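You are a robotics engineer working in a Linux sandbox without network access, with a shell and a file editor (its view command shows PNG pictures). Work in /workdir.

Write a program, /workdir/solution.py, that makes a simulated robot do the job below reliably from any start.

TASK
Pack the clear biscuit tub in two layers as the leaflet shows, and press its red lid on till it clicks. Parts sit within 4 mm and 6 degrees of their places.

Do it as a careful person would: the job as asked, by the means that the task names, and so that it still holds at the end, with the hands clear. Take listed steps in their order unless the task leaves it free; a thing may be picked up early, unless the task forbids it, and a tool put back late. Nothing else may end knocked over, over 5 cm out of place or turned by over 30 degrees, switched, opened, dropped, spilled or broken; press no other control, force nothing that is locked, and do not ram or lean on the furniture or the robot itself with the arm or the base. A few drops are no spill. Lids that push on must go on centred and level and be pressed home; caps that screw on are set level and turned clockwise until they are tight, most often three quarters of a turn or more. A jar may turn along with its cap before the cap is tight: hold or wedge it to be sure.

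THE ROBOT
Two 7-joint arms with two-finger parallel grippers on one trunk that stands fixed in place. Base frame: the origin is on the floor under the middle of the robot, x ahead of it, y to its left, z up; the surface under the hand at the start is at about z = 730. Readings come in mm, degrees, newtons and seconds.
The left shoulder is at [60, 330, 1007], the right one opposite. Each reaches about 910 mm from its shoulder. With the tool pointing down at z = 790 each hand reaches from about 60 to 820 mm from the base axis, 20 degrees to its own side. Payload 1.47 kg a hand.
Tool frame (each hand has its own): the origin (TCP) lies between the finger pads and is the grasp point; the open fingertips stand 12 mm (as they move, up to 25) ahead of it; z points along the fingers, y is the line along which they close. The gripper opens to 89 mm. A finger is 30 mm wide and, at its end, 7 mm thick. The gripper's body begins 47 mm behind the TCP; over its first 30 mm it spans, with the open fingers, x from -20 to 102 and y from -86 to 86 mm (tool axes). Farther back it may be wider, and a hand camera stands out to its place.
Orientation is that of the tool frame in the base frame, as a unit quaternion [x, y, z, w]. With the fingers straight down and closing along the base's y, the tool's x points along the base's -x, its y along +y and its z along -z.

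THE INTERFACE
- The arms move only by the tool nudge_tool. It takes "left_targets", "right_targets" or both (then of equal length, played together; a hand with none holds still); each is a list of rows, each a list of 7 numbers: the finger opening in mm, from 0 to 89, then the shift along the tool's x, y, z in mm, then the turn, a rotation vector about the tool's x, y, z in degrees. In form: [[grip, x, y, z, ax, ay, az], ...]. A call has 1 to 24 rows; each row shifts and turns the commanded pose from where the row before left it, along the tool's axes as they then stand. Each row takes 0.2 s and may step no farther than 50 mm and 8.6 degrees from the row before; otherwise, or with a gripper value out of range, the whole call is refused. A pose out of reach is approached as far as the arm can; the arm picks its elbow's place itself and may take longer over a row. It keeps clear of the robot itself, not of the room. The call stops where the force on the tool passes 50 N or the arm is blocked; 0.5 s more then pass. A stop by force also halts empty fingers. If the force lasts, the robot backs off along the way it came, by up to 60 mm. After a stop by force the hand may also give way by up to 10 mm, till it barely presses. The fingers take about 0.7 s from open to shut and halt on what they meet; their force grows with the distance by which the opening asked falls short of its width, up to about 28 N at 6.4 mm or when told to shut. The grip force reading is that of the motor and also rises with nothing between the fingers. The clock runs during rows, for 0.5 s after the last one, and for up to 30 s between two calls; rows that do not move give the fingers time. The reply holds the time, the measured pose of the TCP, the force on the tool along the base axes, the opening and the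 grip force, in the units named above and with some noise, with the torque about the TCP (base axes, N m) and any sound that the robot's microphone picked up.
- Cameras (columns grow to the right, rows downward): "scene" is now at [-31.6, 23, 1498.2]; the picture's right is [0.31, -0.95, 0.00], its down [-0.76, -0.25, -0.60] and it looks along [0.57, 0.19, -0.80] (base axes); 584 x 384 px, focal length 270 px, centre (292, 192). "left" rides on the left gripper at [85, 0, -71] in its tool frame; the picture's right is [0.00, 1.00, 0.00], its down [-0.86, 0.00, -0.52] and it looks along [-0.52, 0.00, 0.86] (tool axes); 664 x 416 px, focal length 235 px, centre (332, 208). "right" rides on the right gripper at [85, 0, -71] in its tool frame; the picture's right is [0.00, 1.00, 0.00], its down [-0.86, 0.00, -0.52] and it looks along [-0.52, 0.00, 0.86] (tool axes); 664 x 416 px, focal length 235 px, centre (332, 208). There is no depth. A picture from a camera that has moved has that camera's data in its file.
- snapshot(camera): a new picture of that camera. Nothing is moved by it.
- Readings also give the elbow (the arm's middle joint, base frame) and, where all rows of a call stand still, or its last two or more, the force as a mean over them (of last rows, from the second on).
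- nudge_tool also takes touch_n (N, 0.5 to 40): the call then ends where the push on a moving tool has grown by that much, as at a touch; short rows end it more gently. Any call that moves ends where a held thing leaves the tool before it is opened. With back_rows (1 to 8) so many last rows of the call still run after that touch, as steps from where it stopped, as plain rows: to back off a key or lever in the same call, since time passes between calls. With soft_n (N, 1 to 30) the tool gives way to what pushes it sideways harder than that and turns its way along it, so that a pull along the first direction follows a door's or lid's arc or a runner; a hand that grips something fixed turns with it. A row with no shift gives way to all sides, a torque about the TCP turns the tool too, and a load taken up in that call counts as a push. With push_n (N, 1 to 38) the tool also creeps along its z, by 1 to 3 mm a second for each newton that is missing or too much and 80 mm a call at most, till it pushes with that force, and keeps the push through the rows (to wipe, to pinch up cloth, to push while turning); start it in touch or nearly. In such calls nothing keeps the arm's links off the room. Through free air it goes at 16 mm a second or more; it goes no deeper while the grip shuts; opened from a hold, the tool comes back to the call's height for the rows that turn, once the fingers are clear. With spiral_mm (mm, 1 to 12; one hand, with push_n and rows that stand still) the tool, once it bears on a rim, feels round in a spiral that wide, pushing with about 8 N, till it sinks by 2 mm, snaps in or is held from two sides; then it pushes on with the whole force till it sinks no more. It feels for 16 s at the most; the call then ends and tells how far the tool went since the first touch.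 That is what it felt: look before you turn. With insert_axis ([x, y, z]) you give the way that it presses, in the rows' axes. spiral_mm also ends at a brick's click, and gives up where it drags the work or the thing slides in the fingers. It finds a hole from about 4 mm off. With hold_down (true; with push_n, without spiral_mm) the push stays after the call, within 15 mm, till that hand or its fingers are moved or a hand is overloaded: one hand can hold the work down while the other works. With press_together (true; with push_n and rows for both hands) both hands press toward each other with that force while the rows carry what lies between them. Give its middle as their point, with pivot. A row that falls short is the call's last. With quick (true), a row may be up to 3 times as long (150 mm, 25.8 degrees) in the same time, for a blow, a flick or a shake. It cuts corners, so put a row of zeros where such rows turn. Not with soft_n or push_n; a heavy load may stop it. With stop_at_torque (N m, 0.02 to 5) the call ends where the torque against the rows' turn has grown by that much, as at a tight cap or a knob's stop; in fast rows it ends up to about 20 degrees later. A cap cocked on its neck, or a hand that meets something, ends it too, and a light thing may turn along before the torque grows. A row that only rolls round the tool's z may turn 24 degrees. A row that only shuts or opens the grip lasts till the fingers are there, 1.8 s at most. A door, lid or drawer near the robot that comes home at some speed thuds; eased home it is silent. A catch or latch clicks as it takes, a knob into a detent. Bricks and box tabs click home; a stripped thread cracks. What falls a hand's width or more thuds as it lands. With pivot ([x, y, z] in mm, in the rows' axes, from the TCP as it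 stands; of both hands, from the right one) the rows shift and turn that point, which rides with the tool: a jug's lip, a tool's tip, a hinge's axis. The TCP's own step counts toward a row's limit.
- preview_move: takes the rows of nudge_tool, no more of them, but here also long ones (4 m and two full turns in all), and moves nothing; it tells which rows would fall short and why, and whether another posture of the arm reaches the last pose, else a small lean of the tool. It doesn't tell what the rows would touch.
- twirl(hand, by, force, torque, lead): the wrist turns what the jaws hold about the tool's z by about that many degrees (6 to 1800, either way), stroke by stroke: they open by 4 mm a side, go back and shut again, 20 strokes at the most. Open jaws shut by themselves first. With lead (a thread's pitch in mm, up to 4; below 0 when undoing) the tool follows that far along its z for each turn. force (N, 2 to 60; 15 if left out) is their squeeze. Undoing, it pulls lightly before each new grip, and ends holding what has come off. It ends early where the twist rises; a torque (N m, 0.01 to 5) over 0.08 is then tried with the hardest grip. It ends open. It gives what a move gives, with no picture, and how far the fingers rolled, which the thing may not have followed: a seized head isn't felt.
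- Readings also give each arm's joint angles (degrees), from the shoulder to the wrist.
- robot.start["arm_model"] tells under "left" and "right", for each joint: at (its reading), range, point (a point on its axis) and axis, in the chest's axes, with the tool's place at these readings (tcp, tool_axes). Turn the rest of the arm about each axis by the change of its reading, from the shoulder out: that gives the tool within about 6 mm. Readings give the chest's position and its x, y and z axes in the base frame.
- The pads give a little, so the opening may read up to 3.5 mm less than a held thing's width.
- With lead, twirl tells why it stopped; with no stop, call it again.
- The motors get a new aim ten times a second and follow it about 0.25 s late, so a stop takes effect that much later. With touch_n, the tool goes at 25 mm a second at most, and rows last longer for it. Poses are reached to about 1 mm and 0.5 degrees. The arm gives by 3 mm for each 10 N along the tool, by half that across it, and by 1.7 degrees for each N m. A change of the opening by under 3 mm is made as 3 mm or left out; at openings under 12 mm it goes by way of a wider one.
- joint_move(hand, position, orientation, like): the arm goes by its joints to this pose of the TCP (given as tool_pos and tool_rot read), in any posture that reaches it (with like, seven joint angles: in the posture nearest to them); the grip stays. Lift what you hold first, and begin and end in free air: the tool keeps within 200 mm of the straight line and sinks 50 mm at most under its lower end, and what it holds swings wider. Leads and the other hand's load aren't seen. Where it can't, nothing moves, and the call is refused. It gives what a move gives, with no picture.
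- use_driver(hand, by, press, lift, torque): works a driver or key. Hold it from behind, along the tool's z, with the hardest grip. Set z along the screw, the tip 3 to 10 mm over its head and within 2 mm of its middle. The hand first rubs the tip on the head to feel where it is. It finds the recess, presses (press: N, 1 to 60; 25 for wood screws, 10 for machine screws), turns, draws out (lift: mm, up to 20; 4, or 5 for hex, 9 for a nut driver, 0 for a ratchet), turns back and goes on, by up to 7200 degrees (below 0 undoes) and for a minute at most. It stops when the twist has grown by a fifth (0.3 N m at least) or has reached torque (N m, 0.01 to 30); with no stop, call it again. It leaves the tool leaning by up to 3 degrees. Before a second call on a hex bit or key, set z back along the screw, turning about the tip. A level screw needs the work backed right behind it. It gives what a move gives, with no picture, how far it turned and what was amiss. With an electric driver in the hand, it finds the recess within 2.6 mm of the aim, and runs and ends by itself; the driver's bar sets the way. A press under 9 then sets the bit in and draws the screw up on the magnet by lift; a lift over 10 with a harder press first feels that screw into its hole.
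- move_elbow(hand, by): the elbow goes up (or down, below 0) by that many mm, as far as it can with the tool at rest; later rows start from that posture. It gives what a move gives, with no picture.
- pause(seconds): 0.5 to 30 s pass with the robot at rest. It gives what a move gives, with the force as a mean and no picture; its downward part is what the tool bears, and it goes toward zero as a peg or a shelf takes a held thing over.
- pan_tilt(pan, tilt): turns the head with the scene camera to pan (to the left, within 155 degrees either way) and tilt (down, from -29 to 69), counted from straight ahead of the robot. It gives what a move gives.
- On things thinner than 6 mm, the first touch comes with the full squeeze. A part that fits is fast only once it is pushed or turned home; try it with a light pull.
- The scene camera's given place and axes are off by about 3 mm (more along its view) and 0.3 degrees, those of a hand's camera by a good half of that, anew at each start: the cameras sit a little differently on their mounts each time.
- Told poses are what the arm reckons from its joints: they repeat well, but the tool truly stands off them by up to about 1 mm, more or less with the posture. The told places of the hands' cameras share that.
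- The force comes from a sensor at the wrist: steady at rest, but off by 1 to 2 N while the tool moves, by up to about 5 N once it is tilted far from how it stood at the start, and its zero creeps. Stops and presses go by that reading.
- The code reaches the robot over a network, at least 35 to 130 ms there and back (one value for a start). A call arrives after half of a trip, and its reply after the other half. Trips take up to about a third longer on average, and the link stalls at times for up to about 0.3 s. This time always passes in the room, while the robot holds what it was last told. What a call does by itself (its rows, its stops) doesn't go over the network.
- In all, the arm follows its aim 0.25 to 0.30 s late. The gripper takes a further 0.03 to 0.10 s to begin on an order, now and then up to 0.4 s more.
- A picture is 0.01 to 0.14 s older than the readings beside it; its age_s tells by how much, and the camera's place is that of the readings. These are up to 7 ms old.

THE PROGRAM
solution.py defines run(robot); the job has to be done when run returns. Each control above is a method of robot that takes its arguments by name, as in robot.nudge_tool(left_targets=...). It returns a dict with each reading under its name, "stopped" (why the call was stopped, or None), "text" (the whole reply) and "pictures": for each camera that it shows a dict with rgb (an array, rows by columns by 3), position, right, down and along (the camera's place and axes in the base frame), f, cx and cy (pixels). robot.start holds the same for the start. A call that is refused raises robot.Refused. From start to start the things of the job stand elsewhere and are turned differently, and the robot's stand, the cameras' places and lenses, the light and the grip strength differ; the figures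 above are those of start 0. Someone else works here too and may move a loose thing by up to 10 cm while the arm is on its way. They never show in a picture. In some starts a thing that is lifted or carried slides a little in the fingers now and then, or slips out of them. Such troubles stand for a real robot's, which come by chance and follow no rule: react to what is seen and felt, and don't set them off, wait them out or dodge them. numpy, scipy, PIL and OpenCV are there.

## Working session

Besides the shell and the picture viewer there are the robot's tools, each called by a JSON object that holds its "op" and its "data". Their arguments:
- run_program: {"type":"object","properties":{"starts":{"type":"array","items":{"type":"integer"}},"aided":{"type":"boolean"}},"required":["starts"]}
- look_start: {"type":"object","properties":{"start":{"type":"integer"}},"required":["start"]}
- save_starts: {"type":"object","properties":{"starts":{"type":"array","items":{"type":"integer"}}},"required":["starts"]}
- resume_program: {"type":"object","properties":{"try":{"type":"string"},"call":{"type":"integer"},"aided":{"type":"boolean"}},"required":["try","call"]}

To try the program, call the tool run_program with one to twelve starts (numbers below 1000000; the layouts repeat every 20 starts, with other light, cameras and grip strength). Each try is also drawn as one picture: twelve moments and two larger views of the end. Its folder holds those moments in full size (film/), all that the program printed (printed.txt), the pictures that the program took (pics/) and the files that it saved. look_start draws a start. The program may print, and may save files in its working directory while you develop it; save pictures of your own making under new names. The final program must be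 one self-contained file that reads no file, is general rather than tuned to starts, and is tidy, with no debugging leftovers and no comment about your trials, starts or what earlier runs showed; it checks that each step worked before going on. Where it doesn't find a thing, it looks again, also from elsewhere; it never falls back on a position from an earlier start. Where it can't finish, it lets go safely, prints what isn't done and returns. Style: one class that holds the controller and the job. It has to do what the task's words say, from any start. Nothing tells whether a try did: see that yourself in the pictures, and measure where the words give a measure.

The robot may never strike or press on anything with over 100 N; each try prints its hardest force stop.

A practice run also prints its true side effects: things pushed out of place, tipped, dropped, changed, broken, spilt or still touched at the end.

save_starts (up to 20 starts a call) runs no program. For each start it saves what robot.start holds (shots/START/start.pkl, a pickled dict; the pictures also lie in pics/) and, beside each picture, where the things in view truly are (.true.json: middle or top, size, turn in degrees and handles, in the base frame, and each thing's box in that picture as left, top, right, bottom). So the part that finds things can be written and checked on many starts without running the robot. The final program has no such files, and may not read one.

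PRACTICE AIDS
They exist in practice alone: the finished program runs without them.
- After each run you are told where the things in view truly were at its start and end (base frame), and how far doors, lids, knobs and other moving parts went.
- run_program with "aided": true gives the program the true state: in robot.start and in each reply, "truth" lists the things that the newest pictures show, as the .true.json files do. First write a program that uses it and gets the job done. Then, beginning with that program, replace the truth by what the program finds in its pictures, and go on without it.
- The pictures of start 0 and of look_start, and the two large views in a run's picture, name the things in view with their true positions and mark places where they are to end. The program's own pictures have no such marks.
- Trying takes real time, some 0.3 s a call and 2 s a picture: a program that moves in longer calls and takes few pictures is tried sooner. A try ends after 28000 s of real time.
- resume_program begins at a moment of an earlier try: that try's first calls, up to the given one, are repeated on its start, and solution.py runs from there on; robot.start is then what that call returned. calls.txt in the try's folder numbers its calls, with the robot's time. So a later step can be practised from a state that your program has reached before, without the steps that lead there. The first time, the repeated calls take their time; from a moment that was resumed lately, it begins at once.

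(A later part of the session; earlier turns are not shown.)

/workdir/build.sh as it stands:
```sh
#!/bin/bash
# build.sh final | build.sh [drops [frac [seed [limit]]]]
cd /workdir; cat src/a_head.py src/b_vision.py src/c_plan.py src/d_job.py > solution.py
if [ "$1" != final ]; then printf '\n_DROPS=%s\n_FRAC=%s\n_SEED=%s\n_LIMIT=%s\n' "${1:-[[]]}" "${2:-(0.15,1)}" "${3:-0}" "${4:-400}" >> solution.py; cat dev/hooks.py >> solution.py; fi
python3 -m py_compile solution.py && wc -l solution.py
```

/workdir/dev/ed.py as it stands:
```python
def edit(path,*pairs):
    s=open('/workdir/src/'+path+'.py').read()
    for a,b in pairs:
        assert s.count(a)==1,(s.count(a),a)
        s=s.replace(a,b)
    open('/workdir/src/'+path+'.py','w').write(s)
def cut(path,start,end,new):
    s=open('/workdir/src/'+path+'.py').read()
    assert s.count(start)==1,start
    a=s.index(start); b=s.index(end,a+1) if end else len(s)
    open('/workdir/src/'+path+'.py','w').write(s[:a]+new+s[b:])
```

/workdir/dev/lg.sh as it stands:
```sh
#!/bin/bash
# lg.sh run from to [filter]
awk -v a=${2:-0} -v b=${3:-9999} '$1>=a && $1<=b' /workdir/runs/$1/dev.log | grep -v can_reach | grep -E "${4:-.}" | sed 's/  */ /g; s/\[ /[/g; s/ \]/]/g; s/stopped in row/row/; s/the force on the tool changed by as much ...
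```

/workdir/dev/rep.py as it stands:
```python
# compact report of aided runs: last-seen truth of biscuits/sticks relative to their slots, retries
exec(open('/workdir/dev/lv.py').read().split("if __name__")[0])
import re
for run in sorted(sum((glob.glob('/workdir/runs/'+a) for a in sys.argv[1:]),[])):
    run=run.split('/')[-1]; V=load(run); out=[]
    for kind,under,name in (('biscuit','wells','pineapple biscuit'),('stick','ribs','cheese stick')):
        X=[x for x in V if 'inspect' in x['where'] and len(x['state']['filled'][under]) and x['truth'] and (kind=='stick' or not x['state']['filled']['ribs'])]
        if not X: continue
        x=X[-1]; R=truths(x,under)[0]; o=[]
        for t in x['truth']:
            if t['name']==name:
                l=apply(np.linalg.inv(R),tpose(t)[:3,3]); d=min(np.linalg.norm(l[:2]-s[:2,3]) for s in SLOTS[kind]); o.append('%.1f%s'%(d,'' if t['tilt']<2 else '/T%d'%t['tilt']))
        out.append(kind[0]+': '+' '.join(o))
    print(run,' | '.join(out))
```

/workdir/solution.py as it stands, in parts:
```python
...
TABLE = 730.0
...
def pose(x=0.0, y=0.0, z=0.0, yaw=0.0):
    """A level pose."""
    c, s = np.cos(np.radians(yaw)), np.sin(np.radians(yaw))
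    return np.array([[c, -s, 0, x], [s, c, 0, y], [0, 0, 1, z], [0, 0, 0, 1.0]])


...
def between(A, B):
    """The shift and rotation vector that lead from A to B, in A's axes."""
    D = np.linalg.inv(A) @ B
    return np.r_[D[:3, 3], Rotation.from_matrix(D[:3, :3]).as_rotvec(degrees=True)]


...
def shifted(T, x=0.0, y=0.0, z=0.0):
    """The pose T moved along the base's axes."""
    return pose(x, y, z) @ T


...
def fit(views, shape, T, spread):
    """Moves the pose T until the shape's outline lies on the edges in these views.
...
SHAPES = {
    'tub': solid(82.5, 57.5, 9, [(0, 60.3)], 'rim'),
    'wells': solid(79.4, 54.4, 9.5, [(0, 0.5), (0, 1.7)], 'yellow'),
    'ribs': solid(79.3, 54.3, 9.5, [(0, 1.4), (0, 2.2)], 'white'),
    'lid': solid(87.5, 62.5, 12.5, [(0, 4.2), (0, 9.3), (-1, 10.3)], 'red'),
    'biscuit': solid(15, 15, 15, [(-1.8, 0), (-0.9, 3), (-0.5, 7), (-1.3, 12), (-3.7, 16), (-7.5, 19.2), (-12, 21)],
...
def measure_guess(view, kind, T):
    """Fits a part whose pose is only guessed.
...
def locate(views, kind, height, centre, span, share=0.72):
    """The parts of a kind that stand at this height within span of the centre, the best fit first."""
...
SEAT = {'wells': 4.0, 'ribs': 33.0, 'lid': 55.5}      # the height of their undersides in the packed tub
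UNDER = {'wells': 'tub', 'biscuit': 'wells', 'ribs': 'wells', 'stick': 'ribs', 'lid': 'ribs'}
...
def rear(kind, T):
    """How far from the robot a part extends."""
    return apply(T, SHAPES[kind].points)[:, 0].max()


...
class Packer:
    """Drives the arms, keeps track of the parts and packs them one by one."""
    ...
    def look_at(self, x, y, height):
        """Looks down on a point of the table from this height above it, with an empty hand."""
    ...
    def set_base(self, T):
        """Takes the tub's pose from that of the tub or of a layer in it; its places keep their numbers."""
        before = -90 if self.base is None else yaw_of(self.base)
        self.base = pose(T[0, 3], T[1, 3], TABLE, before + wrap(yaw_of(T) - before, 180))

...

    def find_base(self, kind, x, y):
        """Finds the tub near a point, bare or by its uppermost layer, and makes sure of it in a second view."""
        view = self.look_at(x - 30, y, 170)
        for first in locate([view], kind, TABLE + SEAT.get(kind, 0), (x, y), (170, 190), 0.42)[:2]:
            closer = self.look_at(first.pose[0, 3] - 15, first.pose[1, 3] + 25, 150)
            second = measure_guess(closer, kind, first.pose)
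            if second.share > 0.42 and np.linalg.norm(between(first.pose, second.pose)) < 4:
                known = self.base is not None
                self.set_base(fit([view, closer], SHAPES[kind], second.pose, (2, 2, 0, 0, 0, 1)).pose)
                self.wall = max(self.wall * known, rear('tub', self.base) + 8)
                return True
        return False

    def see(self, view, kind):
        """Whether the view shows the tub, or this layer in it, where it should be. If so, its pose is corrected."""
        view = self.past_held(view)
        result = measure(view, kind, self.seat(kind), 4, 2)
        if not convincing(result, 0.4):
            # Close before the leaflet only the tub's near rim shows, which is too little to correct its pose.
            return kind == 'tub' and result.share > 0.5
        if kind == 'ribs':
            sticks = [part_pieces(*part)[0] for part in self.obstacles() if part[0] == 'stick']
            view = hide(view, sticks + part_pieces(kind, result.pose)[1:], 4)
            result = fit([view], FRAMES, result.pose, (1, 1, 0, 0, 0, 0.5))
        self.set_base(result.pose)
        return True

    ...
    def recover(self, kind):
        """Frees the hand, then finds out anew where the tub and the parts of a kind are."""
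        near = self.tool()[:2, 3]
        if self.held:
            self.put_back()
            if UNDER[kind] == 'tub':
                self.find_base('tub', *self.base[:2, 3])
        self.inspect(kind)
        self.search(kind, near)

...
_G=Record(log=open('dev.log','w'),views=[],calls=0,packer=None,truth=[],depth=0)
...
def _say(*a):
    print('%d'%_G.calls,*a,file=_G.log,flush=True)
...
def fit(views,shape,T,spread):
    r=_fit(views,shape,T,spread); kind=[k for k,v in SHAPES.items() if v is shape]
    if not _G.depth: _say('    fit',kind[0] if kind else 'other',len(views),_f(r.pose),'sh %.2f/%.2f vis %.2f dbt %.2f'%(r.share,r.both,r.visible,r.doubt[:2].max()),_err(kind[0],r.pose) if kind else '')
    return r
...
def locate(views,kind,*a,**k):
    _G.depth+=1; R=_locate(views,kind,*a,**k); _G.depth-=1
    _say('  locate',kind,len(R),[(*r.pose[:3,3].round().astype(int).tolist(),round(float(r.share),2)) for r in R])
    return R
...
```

```bash
cd /workdir && cat > /tmp/e7.py <<'EOF'
exec(open('/workdir/dev/ed.py').read())
cut('d_job','    def find_base(','    def see(self','''    def find_base(self, kind, x, y):
        """Finds the tub near a point, bare or by its uppermost layer, and makes sure of it in a second view."""
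        view = self.look_at(x - 30, y, 170)
        found = locate([view], kind, TABLE + SEAT.get(kind, 0), (x, y), (170, 190), 0.42)
        known = self.base is not None
        if known:                                     # farther off, a bare baking sheet might pass for the white insert
            found = [first for first in found if np.linalg.norm((first.pose - self.base)[:2, 3]) < 125]
        for first in found[:2]:
            closer = self.look_at(first.pose[0, 3] - 15, first.pose[1, 3] + 25, 150)
            second = measure_guess(closer, kind, first.pose)
            if second.share > 0.42 and np.linalg.norm(between(first.pose, second.pose)) < 4:
                self.set_base(fit([view, closer], SHAPES[kind], second.pose, (2, 2, 0, 0, 0, 1)).pose)
                self.wall = max(self.wall * known, rear('tub', self.base) + 8)
                return True
        return False

''')
EOF
python3 /tmp/e7.py; awk 'length>120{print FILENAME":"FNR": "length}' src/*.py; dev/lg.sh 033_start119 20 112 'fit tub|OFF|contact' | head -12; ./build.sh "[[]]" "(0.3,1)" 5 120; cat >> solution.py <<'EOF'
_aim=Packer.aim
def _aim2(self,place):
    if not hasattr(_G,'moves'): _G.moves={'lid','stick'}
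    if self.held.kind in _G.moves and (self.held.kind=='lid' or len(self.filled['stick'])==2):
        _G.moves.remove(self.held.kind)
        a=_G.rng.uniform(60,300); d=_G.rng.uniform(10,100); s=(d*np.cos(np.radians(a)),d*np.sin(np.radians(a)))
        self.base=shifted(self.base,*s)@pose(yaw=_G.rng.uniform(-15,15)); _say('BASE OFF',self.held.kind,np.array(s)); print('OFF',self.held.kind,np.array(s),end=' ')
    _aim(self,place)
Packer.aim=_aim2
EOF
python3 -m py_compile solution.py
```

```text
20 BASE OFF wells [3.2 25.1]
22 fit tub 1 [568. -38. 730.] y-96.9 t0.0 sh 0.22/0.22 vis 0.47 dbt 0.40 ERR [6. 24. -0.] -4.9 tilt 0
24 fit tub 1 [563.2 -34.9 730.] y-92.5 t0.0 sh 0.65/0.31 vis 0.43 dbt 0.30 ERR [1.2 27.1 -0.] -0.5 tilt 0
34 contact [-50.2 -18.4] F [0.0, 0.8, 3.1]
44 contact [-53.4 -13.6] F [0.0, 0.8, 3.0]
52 contact [-52.4 -19.4] F [0.0, 0.1, 3.1]
61 contact [-54.7 -17.2] F [0.7, 0.3, 3.3]
69 contact [-47. -8.9] F [-0.3, 0.5, 3.4]
72 fit tub 1 [563. -37. 730.] y-92.4 t0.0 sh 0.47/0.01 vis 0.64 dbt 1.14 ERR [1. 25. 0.] -0.4 tilt 0
74 fit tub 1 [562.7 -36.1 730.] y-92.5 t0.0 sh 0.57/0.00 vis 0.60 dbt 2.80 ERR [0.7 25.9 0.] -0.5 tilt 0
82 contact [-61.6 -14.2] F [-0.4, 0.6, 4.2]
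89 contact [-61.4 -17.9] F [-0.1, 0.5, 4.3]
1529 solution.py
```

{"op": "run_program", "data": {"starts": [313,2,16,9], "aided": true}}

```text
start 313: the program ran to its end; ended at 471 s after 303 calls; force stops 0; side effects: none; picture: runs/034_start313/film.png
truly, at the start (base frame, mm): biscuit tub middle [751.0, 154.0, 761.0], turned 94.0 degrees; well insert middle [612.0, 410.0, 744.0], turned -92.0 degrees; ribbed insert middle [754.0, 381.0, 741.0], turned -92.0 degrees; pineapple biscuit middle [636.0, -12.0, 745.0], turned 85.0 degrees; pineapple biscuit middle [630.0, -71.0, 745.0], turned 125.0 degrees; pineapple biscuit middle [625.0, -130.0, 745.0], turned 165.0 degrees; pineapple biscuit middle [577.0, -7.0, 745.0], turned -155.0 degrees; pineapple biscuit middle [572.0, -66.0, 745.0], turned -115.0 degrees; pineapple biscuit middle [567.0, -125.0, 745.0], turned -75.0 degrees; cheese stick middle [581.0, 240.0, 741.0], turned -78.0 degrees; cheese stick middle [587.0, 194.0, 741.0], turned -87.0 degrees; cheese stick middle [592.0, 147.0, 741.0], turned -80.0 degrees; cheese stick middle [598.0, 100.0, 741.0], turned -89.0 degrees; tub lid middle [760.0, -55.0, 747.0], turned -90.0 degrees; biscuit sheet middle [601.0, -69.0, 734.0], turned -95.0 degrees; cheese stick sheet middle [590.0, 170.0, 734.0], turned -83.0 degrees
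truly, at the end (base frame, mm): biscuit tub middle [753.0, 154.0, 761.0], turned 94.0 degrees; well insert middle [753.0, 153.0, 748.0], turned 94.0 degrees; ribbed insert middle [754.0, 154.0, 774.0], turned -86.0 degrees; tub lid middle [753.0, 154.0, 803.0], turned -86.0 degrees; measuring cup middle [509.0, 637.0, 750.0], turned -84.0 degrees; chilled dough roll middle [587.0, -545.0, 759.0], turned 90.0 degrees; saucer middle [587.0, -545.0, 736.0], turned 90.0 degrees; measuring cup middle [464.0, 733.0, 750.0], turned -96.0 degrees; six-sided end ring middle [585.0, -430.0, 738.0], turned -90.0 degrees; measuring cup middle [637.0, 635.0, 750.0], turned -90.0 degrees; measuring cup middle [592.0, 732.0, 750.0], turned -102.0 degrees; plunger knob middle [672.0, -430.0, 744.0], turned 90.0 degrees; barrel cap middle [650.0, -335.0, 737.0], turned 90.0 degrees; press stand middle [715.0, -610.0, 749.0], turned -90.0 degrees
OFF stick [  1.5 -34.5] T 199 Trouble: the tub isn't where it was.
OFF lid [-34.3  26.5] T 255 Trouble: the tub isn't where it was.
The tub is packed and its lid has clicked.
calls 303 pics 79 real 413 robot 470.5 click True

start 2: the program ran to its end; ended at 440 s after 293 calls; force stops 0; side effects: none; picture: runs/034_start2/film.png
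truly, at the start (base frame, mm): biscuit tub middle [627.0, 113.0, 761.0], turned 93.0 degrees; well insert middle [484.0, 310.0, 744.0], turned -92.0 degrees; ribbed insert middle [637.0, 340.0, 741.0], turned -104.0 degrees; pineapple biscuit middle [542.0, -80.0, 745.0], turned 88.0 degrees; pineapple biscuit middle [540.0, -139.0, 745.0], turned 128.0 degrees; pineapple biscuit middle [539.0, -198.0, 745.0], turned 168.0 degrees; pineapple biscuit middle [483.0, -78.0, 745.0], turned -152.0 degrees; pineapple biscuit middle [482.0, -137.0, 745.0], turned -112.0 degrees; pineapple biscuit middle [480.0, -196.0, 745.0], turned -72.0 degrees; cheese stick middle [488.0, 178.0, 741.0], turned -81.0 degrees; cheese stick middle [491.0, 131.0, 741.0], turned -90.0 degrees; cheese stick middle [494.0, 85.0, 741.0], turned -83.0 degrees; cheese stick middle [497.0, 38.0, 741.0], turned -92.0 degrees; tub lid middle [660.0, -105.0, 747.0], turned -90.0 degrees; biscuit sheet middle [511.0, -138.0, 734.0], turned -92.0 degrees; cheese stick sheet middle [493.0, 108.0, 734.0], turned -86.0 degrees
truly, at the end (base frame, mm): biscuit tub middle [627.0, 114.0, 761.0], turned 93.0 degrees; well insert middle [628.0, 113.0, 748.0], turned -86.0 degrees; ribbed insert middle [628.0, 114.0, 774.0], turned 93.0 degrees; tub lid middle [627.0, 114.0, 803.0], turned -87.0 degrees; measuring cup middle [409.0, 587.0, 750.0], turned -84.0 degrees; chilled dough roll middle [487.0, -595.0, 759.0], turned 90.0 degrees; six-sided end ring middle [485.0, -480.0, 738.0], turned -90.0 degrees; saucer middle [487.0, -595.0, 736.0], turned 90.0 degrees; measuring cup middle [537.0, 585.0, 750.0], turned -90.0 degrees; measuring cup middle [365.0, 683.0, 750.0], turned -96.0 degrees;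 plunger knob middle [572.0, -480.0, 744.0], turned 90.0 degrees; measuring cup middle [492.0, 682.0, 750.0], turned -102.0 degrees; barrel cap middle [550.0, -385.0, 737.0], turned 90.0 degrees; press barrel middle [650.0, -395.0, 780.0], turned 90.0 degrees; measuring cup middle [613.0, 690.0, 750.0], turned -78.0 degrees; plunger middle [650.0, -480.0, 776.0], turned 90.0 degrees
OFF stick [-3.  70.5] T 192 Trouble: the tub isn't where it was.
OFF lid [ -8.9 -69.5] T 255 Trouble: the tub isn't where it was.
The tub is packed and its lid has clicked.
calls 293 pics 77 real 393 robot 439.6 click True

start 16: the program ran to its end; ended at 465 s after 309 calls; force stops 0; side effects: none; picture: runs/034_start16/film.png
truly, at the start (base frame, mm): biscuit tub middle [640.0, 84.0, 761.0], turned -97.0 degrees; well insert middle [483.0, 304.0, 744.0], turned -109.0 degrees; ribbed insert middle [644.0, 296.0, 741.0], turned -101.0 degrees; pineapple biscuit middle [545.0, -135.0, 745.0], turned 89.0 degrees; pineapple biscuit middle [543.0, -194.0, 745.0], turned 129.0 degrees; pineapple biscuit middle [542.0, -253.0, 745.0], turned 169.0 degrees; pineapple biscuit middle [486.0, -134.0, 745.0], turned -151.0 degrees; pineapple biscuit middle [485.0, -193.0, 745.0], turned -111.0 degrees; pineapple biscuit middle [483.0, -252.0, 745.0], turned -71.0 degrees; cheese stick middle [465.0, 156.0, 741.0], turned -82.0 degrees; cheese stick middle [467.0, 109.0, 741.0], turned -91.0 degrees; cheese stick middle [470.0, 62.0, 741.0], turned -84.0 degrees; cheese stick middle [473.0, 15.0, 741.0], turned -93.0 degrees; tub lid middle [658.0, -167.0, 747.0], turned -89.0 degrees; biscuit sheet middle [514.0, -194.0, 734.0], turned -91.0 degrees; cheese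 stick sheet middle [469.0, 85.0, 734.0], turned -87.0 degrees
truly, at the end (base frame, mm): biscuit tub middle [640.0, 85.0, 761.0], turned -97.0 degrees; well insert middle [641.0, 84.0, 748.0], turned -97.0 degrees; ribbed insert middle [640.0, 84.0, 774.0], turned 83.0 degrees; cheese stick middle [638.0, 60.0, 773.0], turned -97.0 degrees; cheese stick middle [647.0, 139.0, 773.0], turned -97.0 degrees; cheese stick middle [643.0, 108.0, 773.0], turned -97.0 degrees; cheese stick middle [634.0, 28.0, 773.0], turned -97.0 degrees; tub lid middle [640.0, 85.0, 803.0], turned -97.0 degrees; measuring cup middle [409.0, 537.0, 750.0], turned -84.0 degrees; measuring cup middle [365.0, 633.0, 750.0], turned -96.0 degrees; six-sided end ring middle [485.0, -530.0, 738.0], turned -90.0 degrees; measuring cup middle [537.0, 535.0, 750.0], turned -90.0 degrees; chilled dough roll middle [487.0, -645.0, 759.0], turned 90.0 degrees; measuring cup middle [492.0, 632.0, 750.0], turned -102.0 degrees; saucer middle [487.0, -645.0, 736.0], turned 90.0 degrees; plunger knob middle [572.0, -530.0, 744.0], turned 90.0 degrees
T 70 Trouble: the pineapple biscuit isn't where it was.
OFF stick [ 2.3 11.8] T 208 Trouble: the tub isn't where it was.
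OFF lid [-68.6  29.1] T 268 Trouble: the tub isn't where it was.
The tub is packed and its lid has clicked.
calls 309 pics 81 real 410 robot 465.0 click True

start 9: the program ran to its end; ended at 658 s after 429 calls; force stops 0; side effects: tub lid is still touched; picture: runs/034_start9/film.png
truly, at the start (base frame, mm): biscuit tub middle [624.0, 190.0, 761.0], turned -85.0 degrees; well insert middle [493.0, 412.0, 744.0], turned -74.0 degrees; ribbed insert middle [637.0, 379.0, 741.0], turned -90.0 degrees; pineapple biscuit middle [541.0, -4.0, 745.0], turned 87.0 degrees; pineapple biscuit middle [537.0, -63.0, 745.0], turned 127.0 degrees; pineapple biscuit middle [534.0, -122.0, 745.0], turned 167.0 degrees; pineapple biscuit middle [482.0, -1.0, 745.0], turned -153.0 degrees; pineapple biscuit middle [479.0, -60.0, 745.0], turned -113.0 degrees; pineapple biscuit middle [475.0, -118.0, 745.0], turned -73.0 degrees; cheese stick middle [461.0, 260.0, 741.0], turned -83.0 degrees; cheese stick middle [463.0, 213.0, 741.0], turned -92.0 degrees; cheese stick middle [464.0, 166.0, 741.0], turned -85.0 degrees; cheese stick middle [466.0, 119.0, 741.0], turned -94.0 degrees; tub lid middle [655.0, -47.0, 747.0], turned -91.0 degrees; cheese stick sheet middle [464.0, 189.0, 734.0], turned -88.0 degrees; biscuit sheet middle [508.0, -61.0, 734.0], turned -93.0 degrees
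truly, at the end (base frame, mm): biscuit tub middle [624.0, 189.0, 761.0], turned -85.0 degrees; well insert middle [625.0, 190.0, 748.0], turned -85.0 degrees; ribbed insert middle [624.0, 189.0, 774.0], turned 95.0 degrees; cheese stick middle [619.0, 244.0, 773.0], turned -85.0 degrees; cheese stick middle [621.0, 211.0, 773.0], turned -86.0 degrees; cheese stick middle [626.0, 166.0, 773.0], turned -85.0 degrees; cheese stick middle [628.0, 132.0, 773.0], turned -86.0 degrees; tub lid middle [648.0, 188.0, 849.0], turned -85.0 degrees; leaflet middle [833.0, 165.0, 863.0], turned -91.0 degrees; cheese stick sheet middle [464.0, 189.0, 734.0], turned -88.0 degrees; chilled dough roll middle [487.0, -545.0, 759.0], turned 90.0 degrees; saucer middle [487.0, -545.0, 736.0], turned 90.0 degrees; six-sided end ring middle [485.0, -430.0, 738.0], turned -90.0 degrees; biscuit sheet middle [508.0, -61.0, 734.0], turned -93.0 degrees; plunger knob middle [572.0, -430.0, 744.0], turned 90.0 degrees; press stand middle [615.0, -610.0, 749.0], turned -90.0 degrees
T 16 Trouble: the well insert isn't where it was.
OFF stick [-83.2  -6.8] T 202 Trouble: the tub isn't where it was.
OFF lid [-14.7  -0.6] T 268 Trouble: the tub isn't where it was.
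T 287 Trouble: the tub isn't where it was.
T 304 Trouble: the tub isn't where it was.
T 322 Trouble: the tub isn't where it was.
T 340 Trouble: the tub isn't where it was.
T 358 Trouble: the tub isn't where it was.
T 376 Trouble: the tub isn't where it was.
T 394 Trouble: the tub isn't where it was.
T 413 Trouble: the tub isn't where it was.
limit
calls 429 pics 121 real 559 robot 658.4 click False
```

```bash
cd /workdir && dev/lg.sh 034_start9 262 305 'snap|fit (tub|ribs|other)|locate|inspect|TROUBLE|OFF' | head -30
```

```text
262 snap 74 l [652. -46.4 789.6] [-0.9 9.9 -0.]
264 BASE OFF lid [-14.7 -0.6]
266 snap 75 l [637.8 188.5 867.] [2.4 10.4 -0.1]
266 fit tub 1 [606.7 186.3 730.] y-87.5 t0.0 sh 0.12/0.07 vis 0.63 dbt 0.33 ERR [-17.3 -2.7 -0.] -2.5 tilt 0
268 snap 76 l [621.1 197.4 887.1] [2.9 10.3 -0.]
268 fit tub 1 [608.5 186.9 730.] y-85.7 t0.0 sh 0.13/0.10 vis 0.58 dbt 0.42 ERR [-15.5 -2.1 -0.] -0.7 tilt 0
268 TROUBLE the tub isn't where it was
274 snap 77 l [609.4 188.3 850.4] [0. -0. 0.2]
274 fit ribs 1 [614.8 187.8 763.] y-85.2 t0.0 sh 0.60/0.43 vis 0.99 dbt 0.15 ERR [-9.2 -1.2 -0.] -0.2 tilt 0
274 fit other 1 [614.8 187.7 763.] y-85.1 t0.0 sh 0.55/0.00 vis 0.06 dbt 1.00 
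274 inspect ('lid', set(), [array([653.1, -45.9, 730.])])
277 snap 78 l [650.3 -46.1 826.] [-1. 9.8 -0.3]
279 snap 79 l [651.8 -46.3 790.] [-0.5 10.1 0.]
285 snap 80 l [642.8 203. 867.9] [4.8 9.6 0.1]
285 fit tub 1 [612. 187.1 730.] y-86.0 t0.0 sh 0.17/0.08 vis 0.65 dbt 0.29 ERR [-12. -1.9 -0.] -1.0 tilt 0
287 snap 81 l [628. 211.9 886.3] [4.7 9.6 0.1]
287 fit tub 1 [615.8 188.7 730.] y-84.1 t0.0 sh 0.27/0.19 vis 0.58 dbt 0.43 ERR [-8.2 -0.3 -0.] 0.9 tilt 0
287 TROUBLE the tub isn't where it was
293 snap 82 l [613.6 187. 849.7] [0.1 0.2 -0.]
293 fit ribs 1 [615.3 187.9 763.] y-85.1 t0.0 sh 0.60/0.45 vis 0.99 dbt 0.15 ERR [-8.7 -1.1 -0.] -0.1 tilt 0
293 fit other 1 [615.3 187.9 763.] y-85.1 t0.0 sh 0.00/0.00 vis 0.00 dbt 1.00 
293 inspect ('lid', set(), [array([653.1, -45.9, 730.])])
296 snap 83 l [651.8 -45.1 826.1] [-0.7 9.9 0.2]
298 snap 84 l [653. -46.1 789.8] [-1.1 9.9 -0.2]
302 snap 85 l [643.7 203.1 868.] [4.6 10.3 0.]
302 fit tub 1 [619.1 187.5 730.] y-85.2 t0.0 sh 0.24/0.17 vis 0.61 dbt 0.26 ERR [-4.9 -1.5 -0.] -0.2 tilt 0
304 snap 86 l [628.9 212.2 887.4] [4.7 9.8 -0.1]
304 fit tub 1 [616.6 188. 730.] y-84.7 t0.0 sh 0.22/0.11 vis 0.58 dbt 0.37 ERR [-7.4 -1. -0.] 0.3 tilt 0
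304 TROUBLE the tub isn't where it was
```

```bash
cd /workdir && cat > /tmp/e8.py <<'EOF'
exec(open('/workdir/dev/ed.py').read())
edit('d_job',
('''            if UNDER[kind] == 'tub':
                self.find_base('tub', *self.base[:2, 3])
''','''            self.find_base(UNDER[kind], *self.base[:2, 3])
'''))
EOF
python3 /tmp/e8.py; ./build.sh "[[]]" "(0.3,1)" 9 170; cat >> solution.py <<'EOF'
_aim=Packer.aim
def _aim2(self,place):
    if not hasattr(_G,'moves'): _G.moves={'lid':0,'stick':_G.rng.integers(4),'biscuit':_G.rng.integers(6),'ribs':0}
    k=self.held.kind
    if _G.moves.get(k)==len(self.filled[k]):
        del _G.moves[k]
        a=_G.rng.choice([180,180,90,270,_G.rng.uniform(0,360)]); d=_G.rng.uniform(5,30); s=(d*np.cos(np.radians(a)),d*np.sin(np.radians(a)))
        self.base=shifted(self.base,*s)@pose(yaw=_G.rng.uniform(-3,3)); _say('BASE OFF',k,np.array(s)); print('OFF',k,np.array(s).round(),end=' ')
    _aim(self,place)
Packer.aim=_aim2
EOF
python3 -m py_compile solution.py
```

```text
1528 solution.py
```

{"op": "run_program", "data": {"starts": [9,13,0,18,6], "aided": true}}

```text
start 9: the program ran to its end; ended at 459 s after 294 calls; force stops 0; side effects: none; picture: runs/035_start9/film.png
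truly, at the start (base frame, mm): biscuit tub middle [624.0, 190.0, 761.0], turned -85.0 degrees; well insert middle [493.0, 412.0, 744.0], turned -74.0 degrees; ribbed insert middle [637.0, 379.0, 741.0], turned -90.0 degrees; pineapple biscuit middle [541.0, -4.0, 745.0], turned 87.0 degrees; pineapple biscuit middle [537.0, -63.0, 745.0], turned 127.0 degrees; pineapple biscuit middle [534.0, -122.0, 745.0], turned 167.0 degrees; pineapple biscuit middle [482.0, -1.0, 745.0], turned -153.0 degrees; pineapple biscuit middle [479.0, -60.0, 745.0], turned -113.0 degrees; pineapple biscuit middle [475.0, -118.0, 745.0], turned -73.0 degrees; cheese stick middle [461.0, 260.0, 741.0], turned -83.0 degrees; cheese stick middle [463.0, 213.0, 741.0], turned -92.0 degrees; cheese stick middle [464.0, 166.0, 741.0], turned -85.0 degrees; cheese stick middle [466.0, 119.0, 741.0], turned -94.0 degrees; tub lid middle [655.0, -47.0, 747.0], turned -91.0 degrees; cheese stick sheet middle [464.0, 189.0, 734.0], turned -88.0 degrees; biscuit sheet middle [508.0, -61.0, 734.0], turned -93.0 degrees
truly, at the end (base frame, mm): biscuit tub middle [625.0, 190.0, 761.0], turned -85.0 degrees; well insert middle [625.0, 189.0, 748.0], turned -84.0 degrees; ribbed insert middle [625.0, 190.0, 774.0], turned 96.0 degrees; tub lid middle [625.0, 190.0, 803.0], turned -84.0 degrees; chilled dough roll middle [487.0, -545.0, 759.0], turned 90.0 degrees; measuring cup middle [409.0, 637.0, 750.0], turned -84.0 degrees; saucer middle [487.0, -545.0, 736.0], turned 90.0 degrees; six-sided end ring middle [485.0, -430.0, 738.0], turned -90.0 degrees; measuring cup middle [537.0, 635.0, 750.0], turned -90.0 degrees; plunger knob middle [572.0, -430.0, 744.0], turned 90.0 degrees; measuring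 cup middle [364.0, 733.0, 750.0], turned -96.0 degrees; measuring cup middle [492.0, 732.0, 750.0], turned -102.0 degrees; press stand middle [615.0, -610.0, 749.0], turned -90.0 degrees; barrel cap middle [550.0, -335.0, 737.0], turned 90.0 degrees; plunger middle [650.0, -430.0, 776.0], turned 90.0 degrees; press barrel middle [650.0, -345.0, 780.0], turned 90.0 degrees
OFF biscuit [-0. -7.] OFF ribs [-28.   0.] T 141 Trouble: the tub isn't where it was.
OFF stick [-6.  0.] OFF lid [-14.   4.] T 261 Trouble: the tub isn't where it was.
The tub is packed and its lid has clicked.
calls 294 pics 77 real 362 robot 458.8 click True

start 13: the program ran to its end; ended at 691 s after 461 calls; force stops 0; side effects: none; picture: runs/035_start13/film.png
truly, at the start (base frame, mm): biscuit tub middle [752.0, 153.0, 761.0], turned 94.0 degrees; well insert middle [612.0, 410.0, 744.0], turned -92.0 degrees; ribbed insert middle [754.0, 381.0, 741.0], turned -92.0 degrees; pineapple biscuit middle [636.0, -13.0, 745.0], turned 85.0 degrees; pineapple biscuit middle [630.0, -71.0, 745.0], turned 125.0 degrees; pineapple biscuit middle [625.0, -130.0, 745.0], turned 165.0 degrees; pineapple biscuit middle [577.0, -7.0, 745.0], turned -155.0 degrees; pineapple biscuit middle [572.0, -66.0, 745.0], turned -115.0 degrees; pineapple biscuit middle [567.0, -125.0, 745.0], turned -75.0 degrees; cheese stick middle [581.0, 240.0, 741.0], turned -78.0 degrees; cheese stick middle [587.0, 193.0, 741.0], turned -87.0 degrees; cheese stick middle [592.0, 147.0, 741.0], turned -80.0 degrees; cheese stick middle [598.0, 100.0, 741.0], turned -89.0 degrees; tub lid middle [760.0, -55.0, 747.0], turned -90.0 degrees; biscuit sheet middle [601.0, -69.0, 734.0], turned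 -95.0 degrees; cheese stick sheet middle [590.0, 170.0, 734.0], turned -83.0 degrees
truly, at the end (base frame, mm): biscuit tub middle [752.0, 151.0, 761.0], turned 94.0 degrees; well insert middle [753.0, 152.0, 748.0], turned 94.0 degrees; ribbed insert middle [753.0, 151.0, 774.0], turned -86.0 degrees; cheese stick middle [749.0, 206.0, 773.0], turned -86.0 degrees; cheese stick middle [751.0, 174.0, 773.0], turned -86.0 degrees; cheese stick middle [766.0, 96.0, 790.0], turned -88.0 degrees; cheese stick middle [752.0, 95.0, 776.0], turned -88.0 degrees; tub lid middle [760.0, -55.0, 747.0], turned -90.0 degrees; measuring cup middle [510.0, 637.0, 750.0], turned -84.0 degrees; chilled dough roll middle [587.0, -545.0, 759.0], turned 90.0 degrees; saucer middle [587.0, -545.0, 736.0], turned 90.0 degrees; measuring cup middle [465.0, 733.0, 750.0], turned -96.0 degrees; six-sided end ring middle [585.0, -430.0, 738.0], turned -90.0 degrees; measuring cup middle [637.0, 635.0, 750.0], turned -90.0 degrees; measuring cup middle [592.0, 732.0, 750.0], turned -102.0 degrees; plunger knob middle [672.0, -430.0, 744.0], turned 90.0 degrees
OFF biscuit [ 0. 12.] T 42 Trouble: the tub isn't where it was.
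T 57 Trouble: the pineapple biscuit isn't where it was.
OFF ribs [ 0. 29.] T 160 Trouble: the tub isn't where it was.
OFF stick [-10.   0.] T 214 Trouble: the cheese stick slipped out of the fingers.
T 251 Trouble: the tub isn't where it was.
T 286 Trouble: the cheese stick isn't where it was.
T 299 Trouble: the fingers met something on the way to the cheese stick.
T 314 Trouble: the fingers met something on the way to the cheese stick.
T 378 Trouble: no arm can bring a cheese stick to its place.
T 386 Trouble: the cheese stick isn't well between the fingers.
T 460 Trouble: the cheese stick isn't well between the fingers.
T 460 Not done: the cheese stick could not be packed. Not in place: cheese stick, lid. The lid is not pressed home.
calls 461 pics 136 real 590 robot 691.3 click False

start 0: the program ran to its end; ended at 471 s after 296 calls; force stops 0; side effects: none; picture: runs/035_start0/film.png
truly, at the start (base frame, mm): biscuit tub middle [633.0, 88.0, 761.0], turned -94.0 degrees; well insert middle [490.0, 411.0, 744.0], turned 70.0 degrees; ribbed insert middle [660.0, 334.0, 741.0], turned -90.0 degrees; pineapple biscuit middle [545.0, -61.0, 745.0], turned 90.0 degrees; pineapple biscuit middle [546.0, -120.0, 745.0], turned 130.0 degrees; pineapple biscuit middle [546.0, -179.0, 745.0], turned 170.0 degrees; pineapple biscuit middle [487.0, -61.0, 745.0], turned -150.0 degrees; pineapple biscuit middle [487.0, -120.0, 745.0], turned -110.0 degrees; pineapple biscuit middle [487.0, -179.0, 745.0], turned -70.0 degrees; cheese stick middle [496.0, 229.0, 741.0], turned -95.0 degrees; cheese stick middle [488.0, 183.0, 741.0], turned -104.0 degrees; cheese stick middle [480.0, 136.0, 741.0], turned -97.0 degrees; cheese stick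 middle [472.0, 90.0, 741.0], turned -106.0 degrees; tub lid middle [660.0, -105.0, 747.0], turned -90.0 degrees; cheese stick sheet middle [484.0, 159.0, 734.0], turned -100.0 degrees; biscuit sheet middle [516.0, -120.0, 734.0], turned -90.0 degrees
truly, at the end (base frame, mm): biscuit tub middle [631.0, 88.0, 761.0], turned -95.0 degrees; well insert middle [632.0, 87.0, 748.0], turned 85.0 degrees; ribbed insert middle [632.0, 88.0, 774.0], turned -95.0 degrees; cheese stick middle [630.0, 65.0, 773.0], turned -95.0 degrees; cheese stick middle [637.0, 144.0, 773.0], turned -95.0 degrees; cheese stick middle [634.0, 110.0, 773.0], turned -95.0 degrees; cheese stick middle [627.0, 32.0, 773.0], turned -95.0 degrees; tub lid middle [631.0, 88.0, 803.0], turned -94.0 degrees; measuring cup middle [409.0, 587.0, 750.0], turned -84.0 degrees; chilled dough roll middle [487.0, -595.0, 759.0], turned 90.0 degrees; six-sided end ring middle [485.0, -480.0, 738.0], turned -90.0 degrees; measuring cup middle [537.0, 585.0, 750.0], turned -90.0 degrees; saucer middle [487.0, -595.0, 736.0], turned 90.0 degrees; measuring cup middle [365.0, 683.0, 750.0], turned -96.0 degrees; measuring cup middle [492.0, 682.0, 750.0], turned -102.0 degrees; plunger knob middle [572.0, -480.0, 744.0], turned 90.0 degrees
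OFF biscuit [-7.  0.] OFF ribs [-25.   0.] T 139 Trouble: the tub isn't where it was.
OFF stick [4. 9.] T 182 Trouble: the tub isn't where it was.
OFF lid [-10.   0.] The tub is packed and its lid has clicked.
calls 296 pics 76 real 382 robot 471.3 click True

start 18: the program ran to its end; ended at 636 s after 420 calls; force stops 0; side effects: none; picture: runs/035_start18/film.png
truly, at the start (base frame, mm): biscuit tub middle [595.0, 20.0, 761.0], turned -84.0 degrees; well insert middle [436.0, 247.0, 744.0], turned -171.0 degrees; ribbed insert middle [603.0, 212.0, 741.0], turned -93.0 degrees; pineapple biscuit middle [486.0, -136.0, 745.0], turned 88.0 degrees; pineapple biscuit middle [483.0, -195.0, 745.0], turned 128.0 degrees; pineapple biscuit middle [481.0, -254.0, 745.0], turned 168.0 degrees; pineapple biscuit middle [427.0, -134.0, 745.0], turned -152.0 degrees; pineapple biscuit middle [425.0, -192.0, 745.0], turned -112.0 degrees; pineapple biscuit middle [422.0, -251.0, 745.0], turned -72.0 degrees; cheese stick middle [451.0, 97.0, 741.0], turned -86.0 degrees; cheese stick middle [450.0, 50.0, 741.0], turned -95.0 degrees; cheese stick middle [449.0, 3.0, 741.0], turned -88.0 degrees; cheese stick middle [449.0, -44.0, 741.0], turned -97.0 degrees; tub lid middle [603.0, -227.0, 747.0], turned -93.0 degrees; biscuit sheet middle [454.0, -194.0, 734.0], turned -92.0 degrees; cheese stick sheet middle [450.0, 27.0, 734.0], turned -91.0 degrees
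truly, at the end (base frame, mm): biscuit tub middle [597.0, 22.0, 761.0], turned -83.0 degrees; well insert middle [598.0, 22.0, 748.0], turned -83.0 degrees; ribbed insert middle [598.0, 21.0, 774.0], turned -83.0 degrees; cheese stick middle [592.0, 76.0, 773.0], turned -83.0 degrees; cheese stick middle [595.0, 43.0, 773.0], turned -83.0 degrees; cheese stick middle [600.0, -2.0, 773.0], turned -83.0 degrees; cheese stick middle [605.0, -35.0, 773.0], turned -83.0 degrees; tub lid middle [597.0, 22.0, 803.0], turned -83.0 degrees; measuring cup middle [359.0, 487.0, 750.0], turned -84.0 degrees; measuring cup middle [442.0, 582.0, 750.0], turned -102.0 degrees; measuring cup middle [487.0, 485.0, 750.0], turned -90.0 degrees; measuring cup middle [315.0, 583.0, 750.0], turned -96.0 degrees; six-sided end ring middle [435.0, -580.0, 738.0], turned -90.0 degrees; barrel cap middle [500.0, -485.0, 737.0], turned 90.0 degrees; plunger knob middle [522.0, -580.0, 744.0], turned 90.0 degrees; chilled dough roll middle [437.0, -695.0, 759.0], turned 90.0 degrees
OFF biscuit [11. 14.] T 105 Trouble: the tub isn't where it was.
OFF ribs [-16.  24.] T 157 Trouble: the tub isn't where it was.
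OFF stick [-25.   0.] T 219 Trouble: the tub isn't where it was.
OFF lid [ -0. -13.] T 385 Trouble: the lid catches above its place.
The tub is packed and its lid has clicked.
calls 420 pics 99 real 534 robot 635.7 click True

start 6: the program ran to its end; ended at 597 s after 428 calls; force stops 0; side effects: none; picture: runs/035_start6/film.png
truly, at the start (base frame, mm): biscuit tub middle [623.0, 71.0, 761.0], turned -79.0 degrees; well insert middle [510.0, 300.0, 744.0], turned -86.0 degrees; ribbed insert middle [654.0, 302.0, 741.0], turned -84.0 degrees; pineapple biscuit middle [525.0, -134.0, 745.0], turned 86.0 degrees; pineapple biscuit middle [520.0, -193.0, 745.0], turned 126.0 degrees; pineapple biscuit middle [516.0, -252.0, 745.0], turned 166.0 degrees; pineapple biscuit middle [466.0, -130.0, 745.0], turned -154.0 degrees; pineapple biscuit middle [462.0, -188.0, 745.0], turned -114.0 degrees; pineapple biscuit middle [457.0, -247.0, 745.0], turned -74.0 degrees; cheese stick middle [480.0, 106.0, 741.0], turned -83.0 degrees; cheese stick middle [482.0, 59.0, 741.0], turned -92.0 degrees; cheese stick middle [484.0, 12.0, 741.0], turned -85.0 degrees; cheese stick middle [486.0, -35.0, 741.0], turned -94.0 degrees; tub lid middle [668.0, -287.0, 747.0], turned 79.0 degrees; biscuit sheet middle [491.0, -191.0, 734.0], turned -94.0 degrees; cheese stick sheet middle [483.0, 36.0, 734.0], turned -88.0 degrees
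truly, at the end (base frame, mm): biscuit tub middle [624.0, 70.0, 761.0], turned -79.0 degrees; well insert middle [625.0, 69.0, 748.0], turned -79.0 degrees; ribbed insert middle [625.0, 70.0, 774.0], turned -79.0 degrees; cheese stick middle [614.0, 124.0, 773.0], turned -79.0 degrees; cheese stick middle [620.0, 92.0, 773.0], turned -78.0 degrees; cheese stick middle [636.0, 15.0, 773.0], turned -79.0 degrees; cheese stick middle [629.0, 47.0, 773.0], turned -79.0 degrees; tub lid middle [625.0, 70.0, 803.0], turned 101.0 degrees; measuring cup middle [409.0, 537.0, 750.0], turned -84.0 degrees; measuring cup middle [365.0, 633.0, 750.0], turned -96.0 degrees; six-sided end ring middle [485.0, -530.0, 738.0], turned -90.0 degrees; measuring cup middle [537.0, 535.0, 750.0], turned -90.0 degrees; chilled dough roll middle [487.0, -645.0, 759.0], turned 90.0 degrees; measuring cup middle [492.0, 632.0, 750.0], turned -102.0 degrees; saucer middle [487.0, -645.0, 736.0], turned 90.0 degrees; plunger knob middle [572.0, -530.0, 744.0], turned 90.0 degrees
OFF biscuit [-13.   0.] T 70 Trouble: the tub isn't where it was.
OFF ribs [-14.   0.] T 157 Trouble: the tub isn't where it was.
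T 172 Trouble: the ribbed insert isn't where it was.
OFF stick [ 0. 24.] T 249 Trouble: the tub isn't where it was.
OFF lid [26.  1.] T 392 Trouble: the lid catches above its place.
The tub is packed and its lid has clicked.
calls 428 pics 105 real 517 robot 597.2 click True
```

```bash
cd /workdir && python3 dev/rep.py '035_*'
```

```text
035_start0 b: 2.8 0.9 2.4 1.0 1.4 0.5 | s: 0.1 0.2 1.4 0.9
035_start13 b: 2.8 0.6 0.5 0.1 0.4 1.4 | s: 0.9 0.4 9.1/T4 4.9/T4
035_start18 b: 0.8 1.2 2.1 1.2 0.2 0.8 | s: 1.9 1.2 0.3 0.5
035_start6 b: 1.0 0.6 0.6 1.3 0.3 0.8 | s: 1.0 0.8 0.3 0.6
035_start9 b: 1.8 0.6 0.6 1.0 0.4 0.6 | s: 0.8 0.1 1.1 0.2
```

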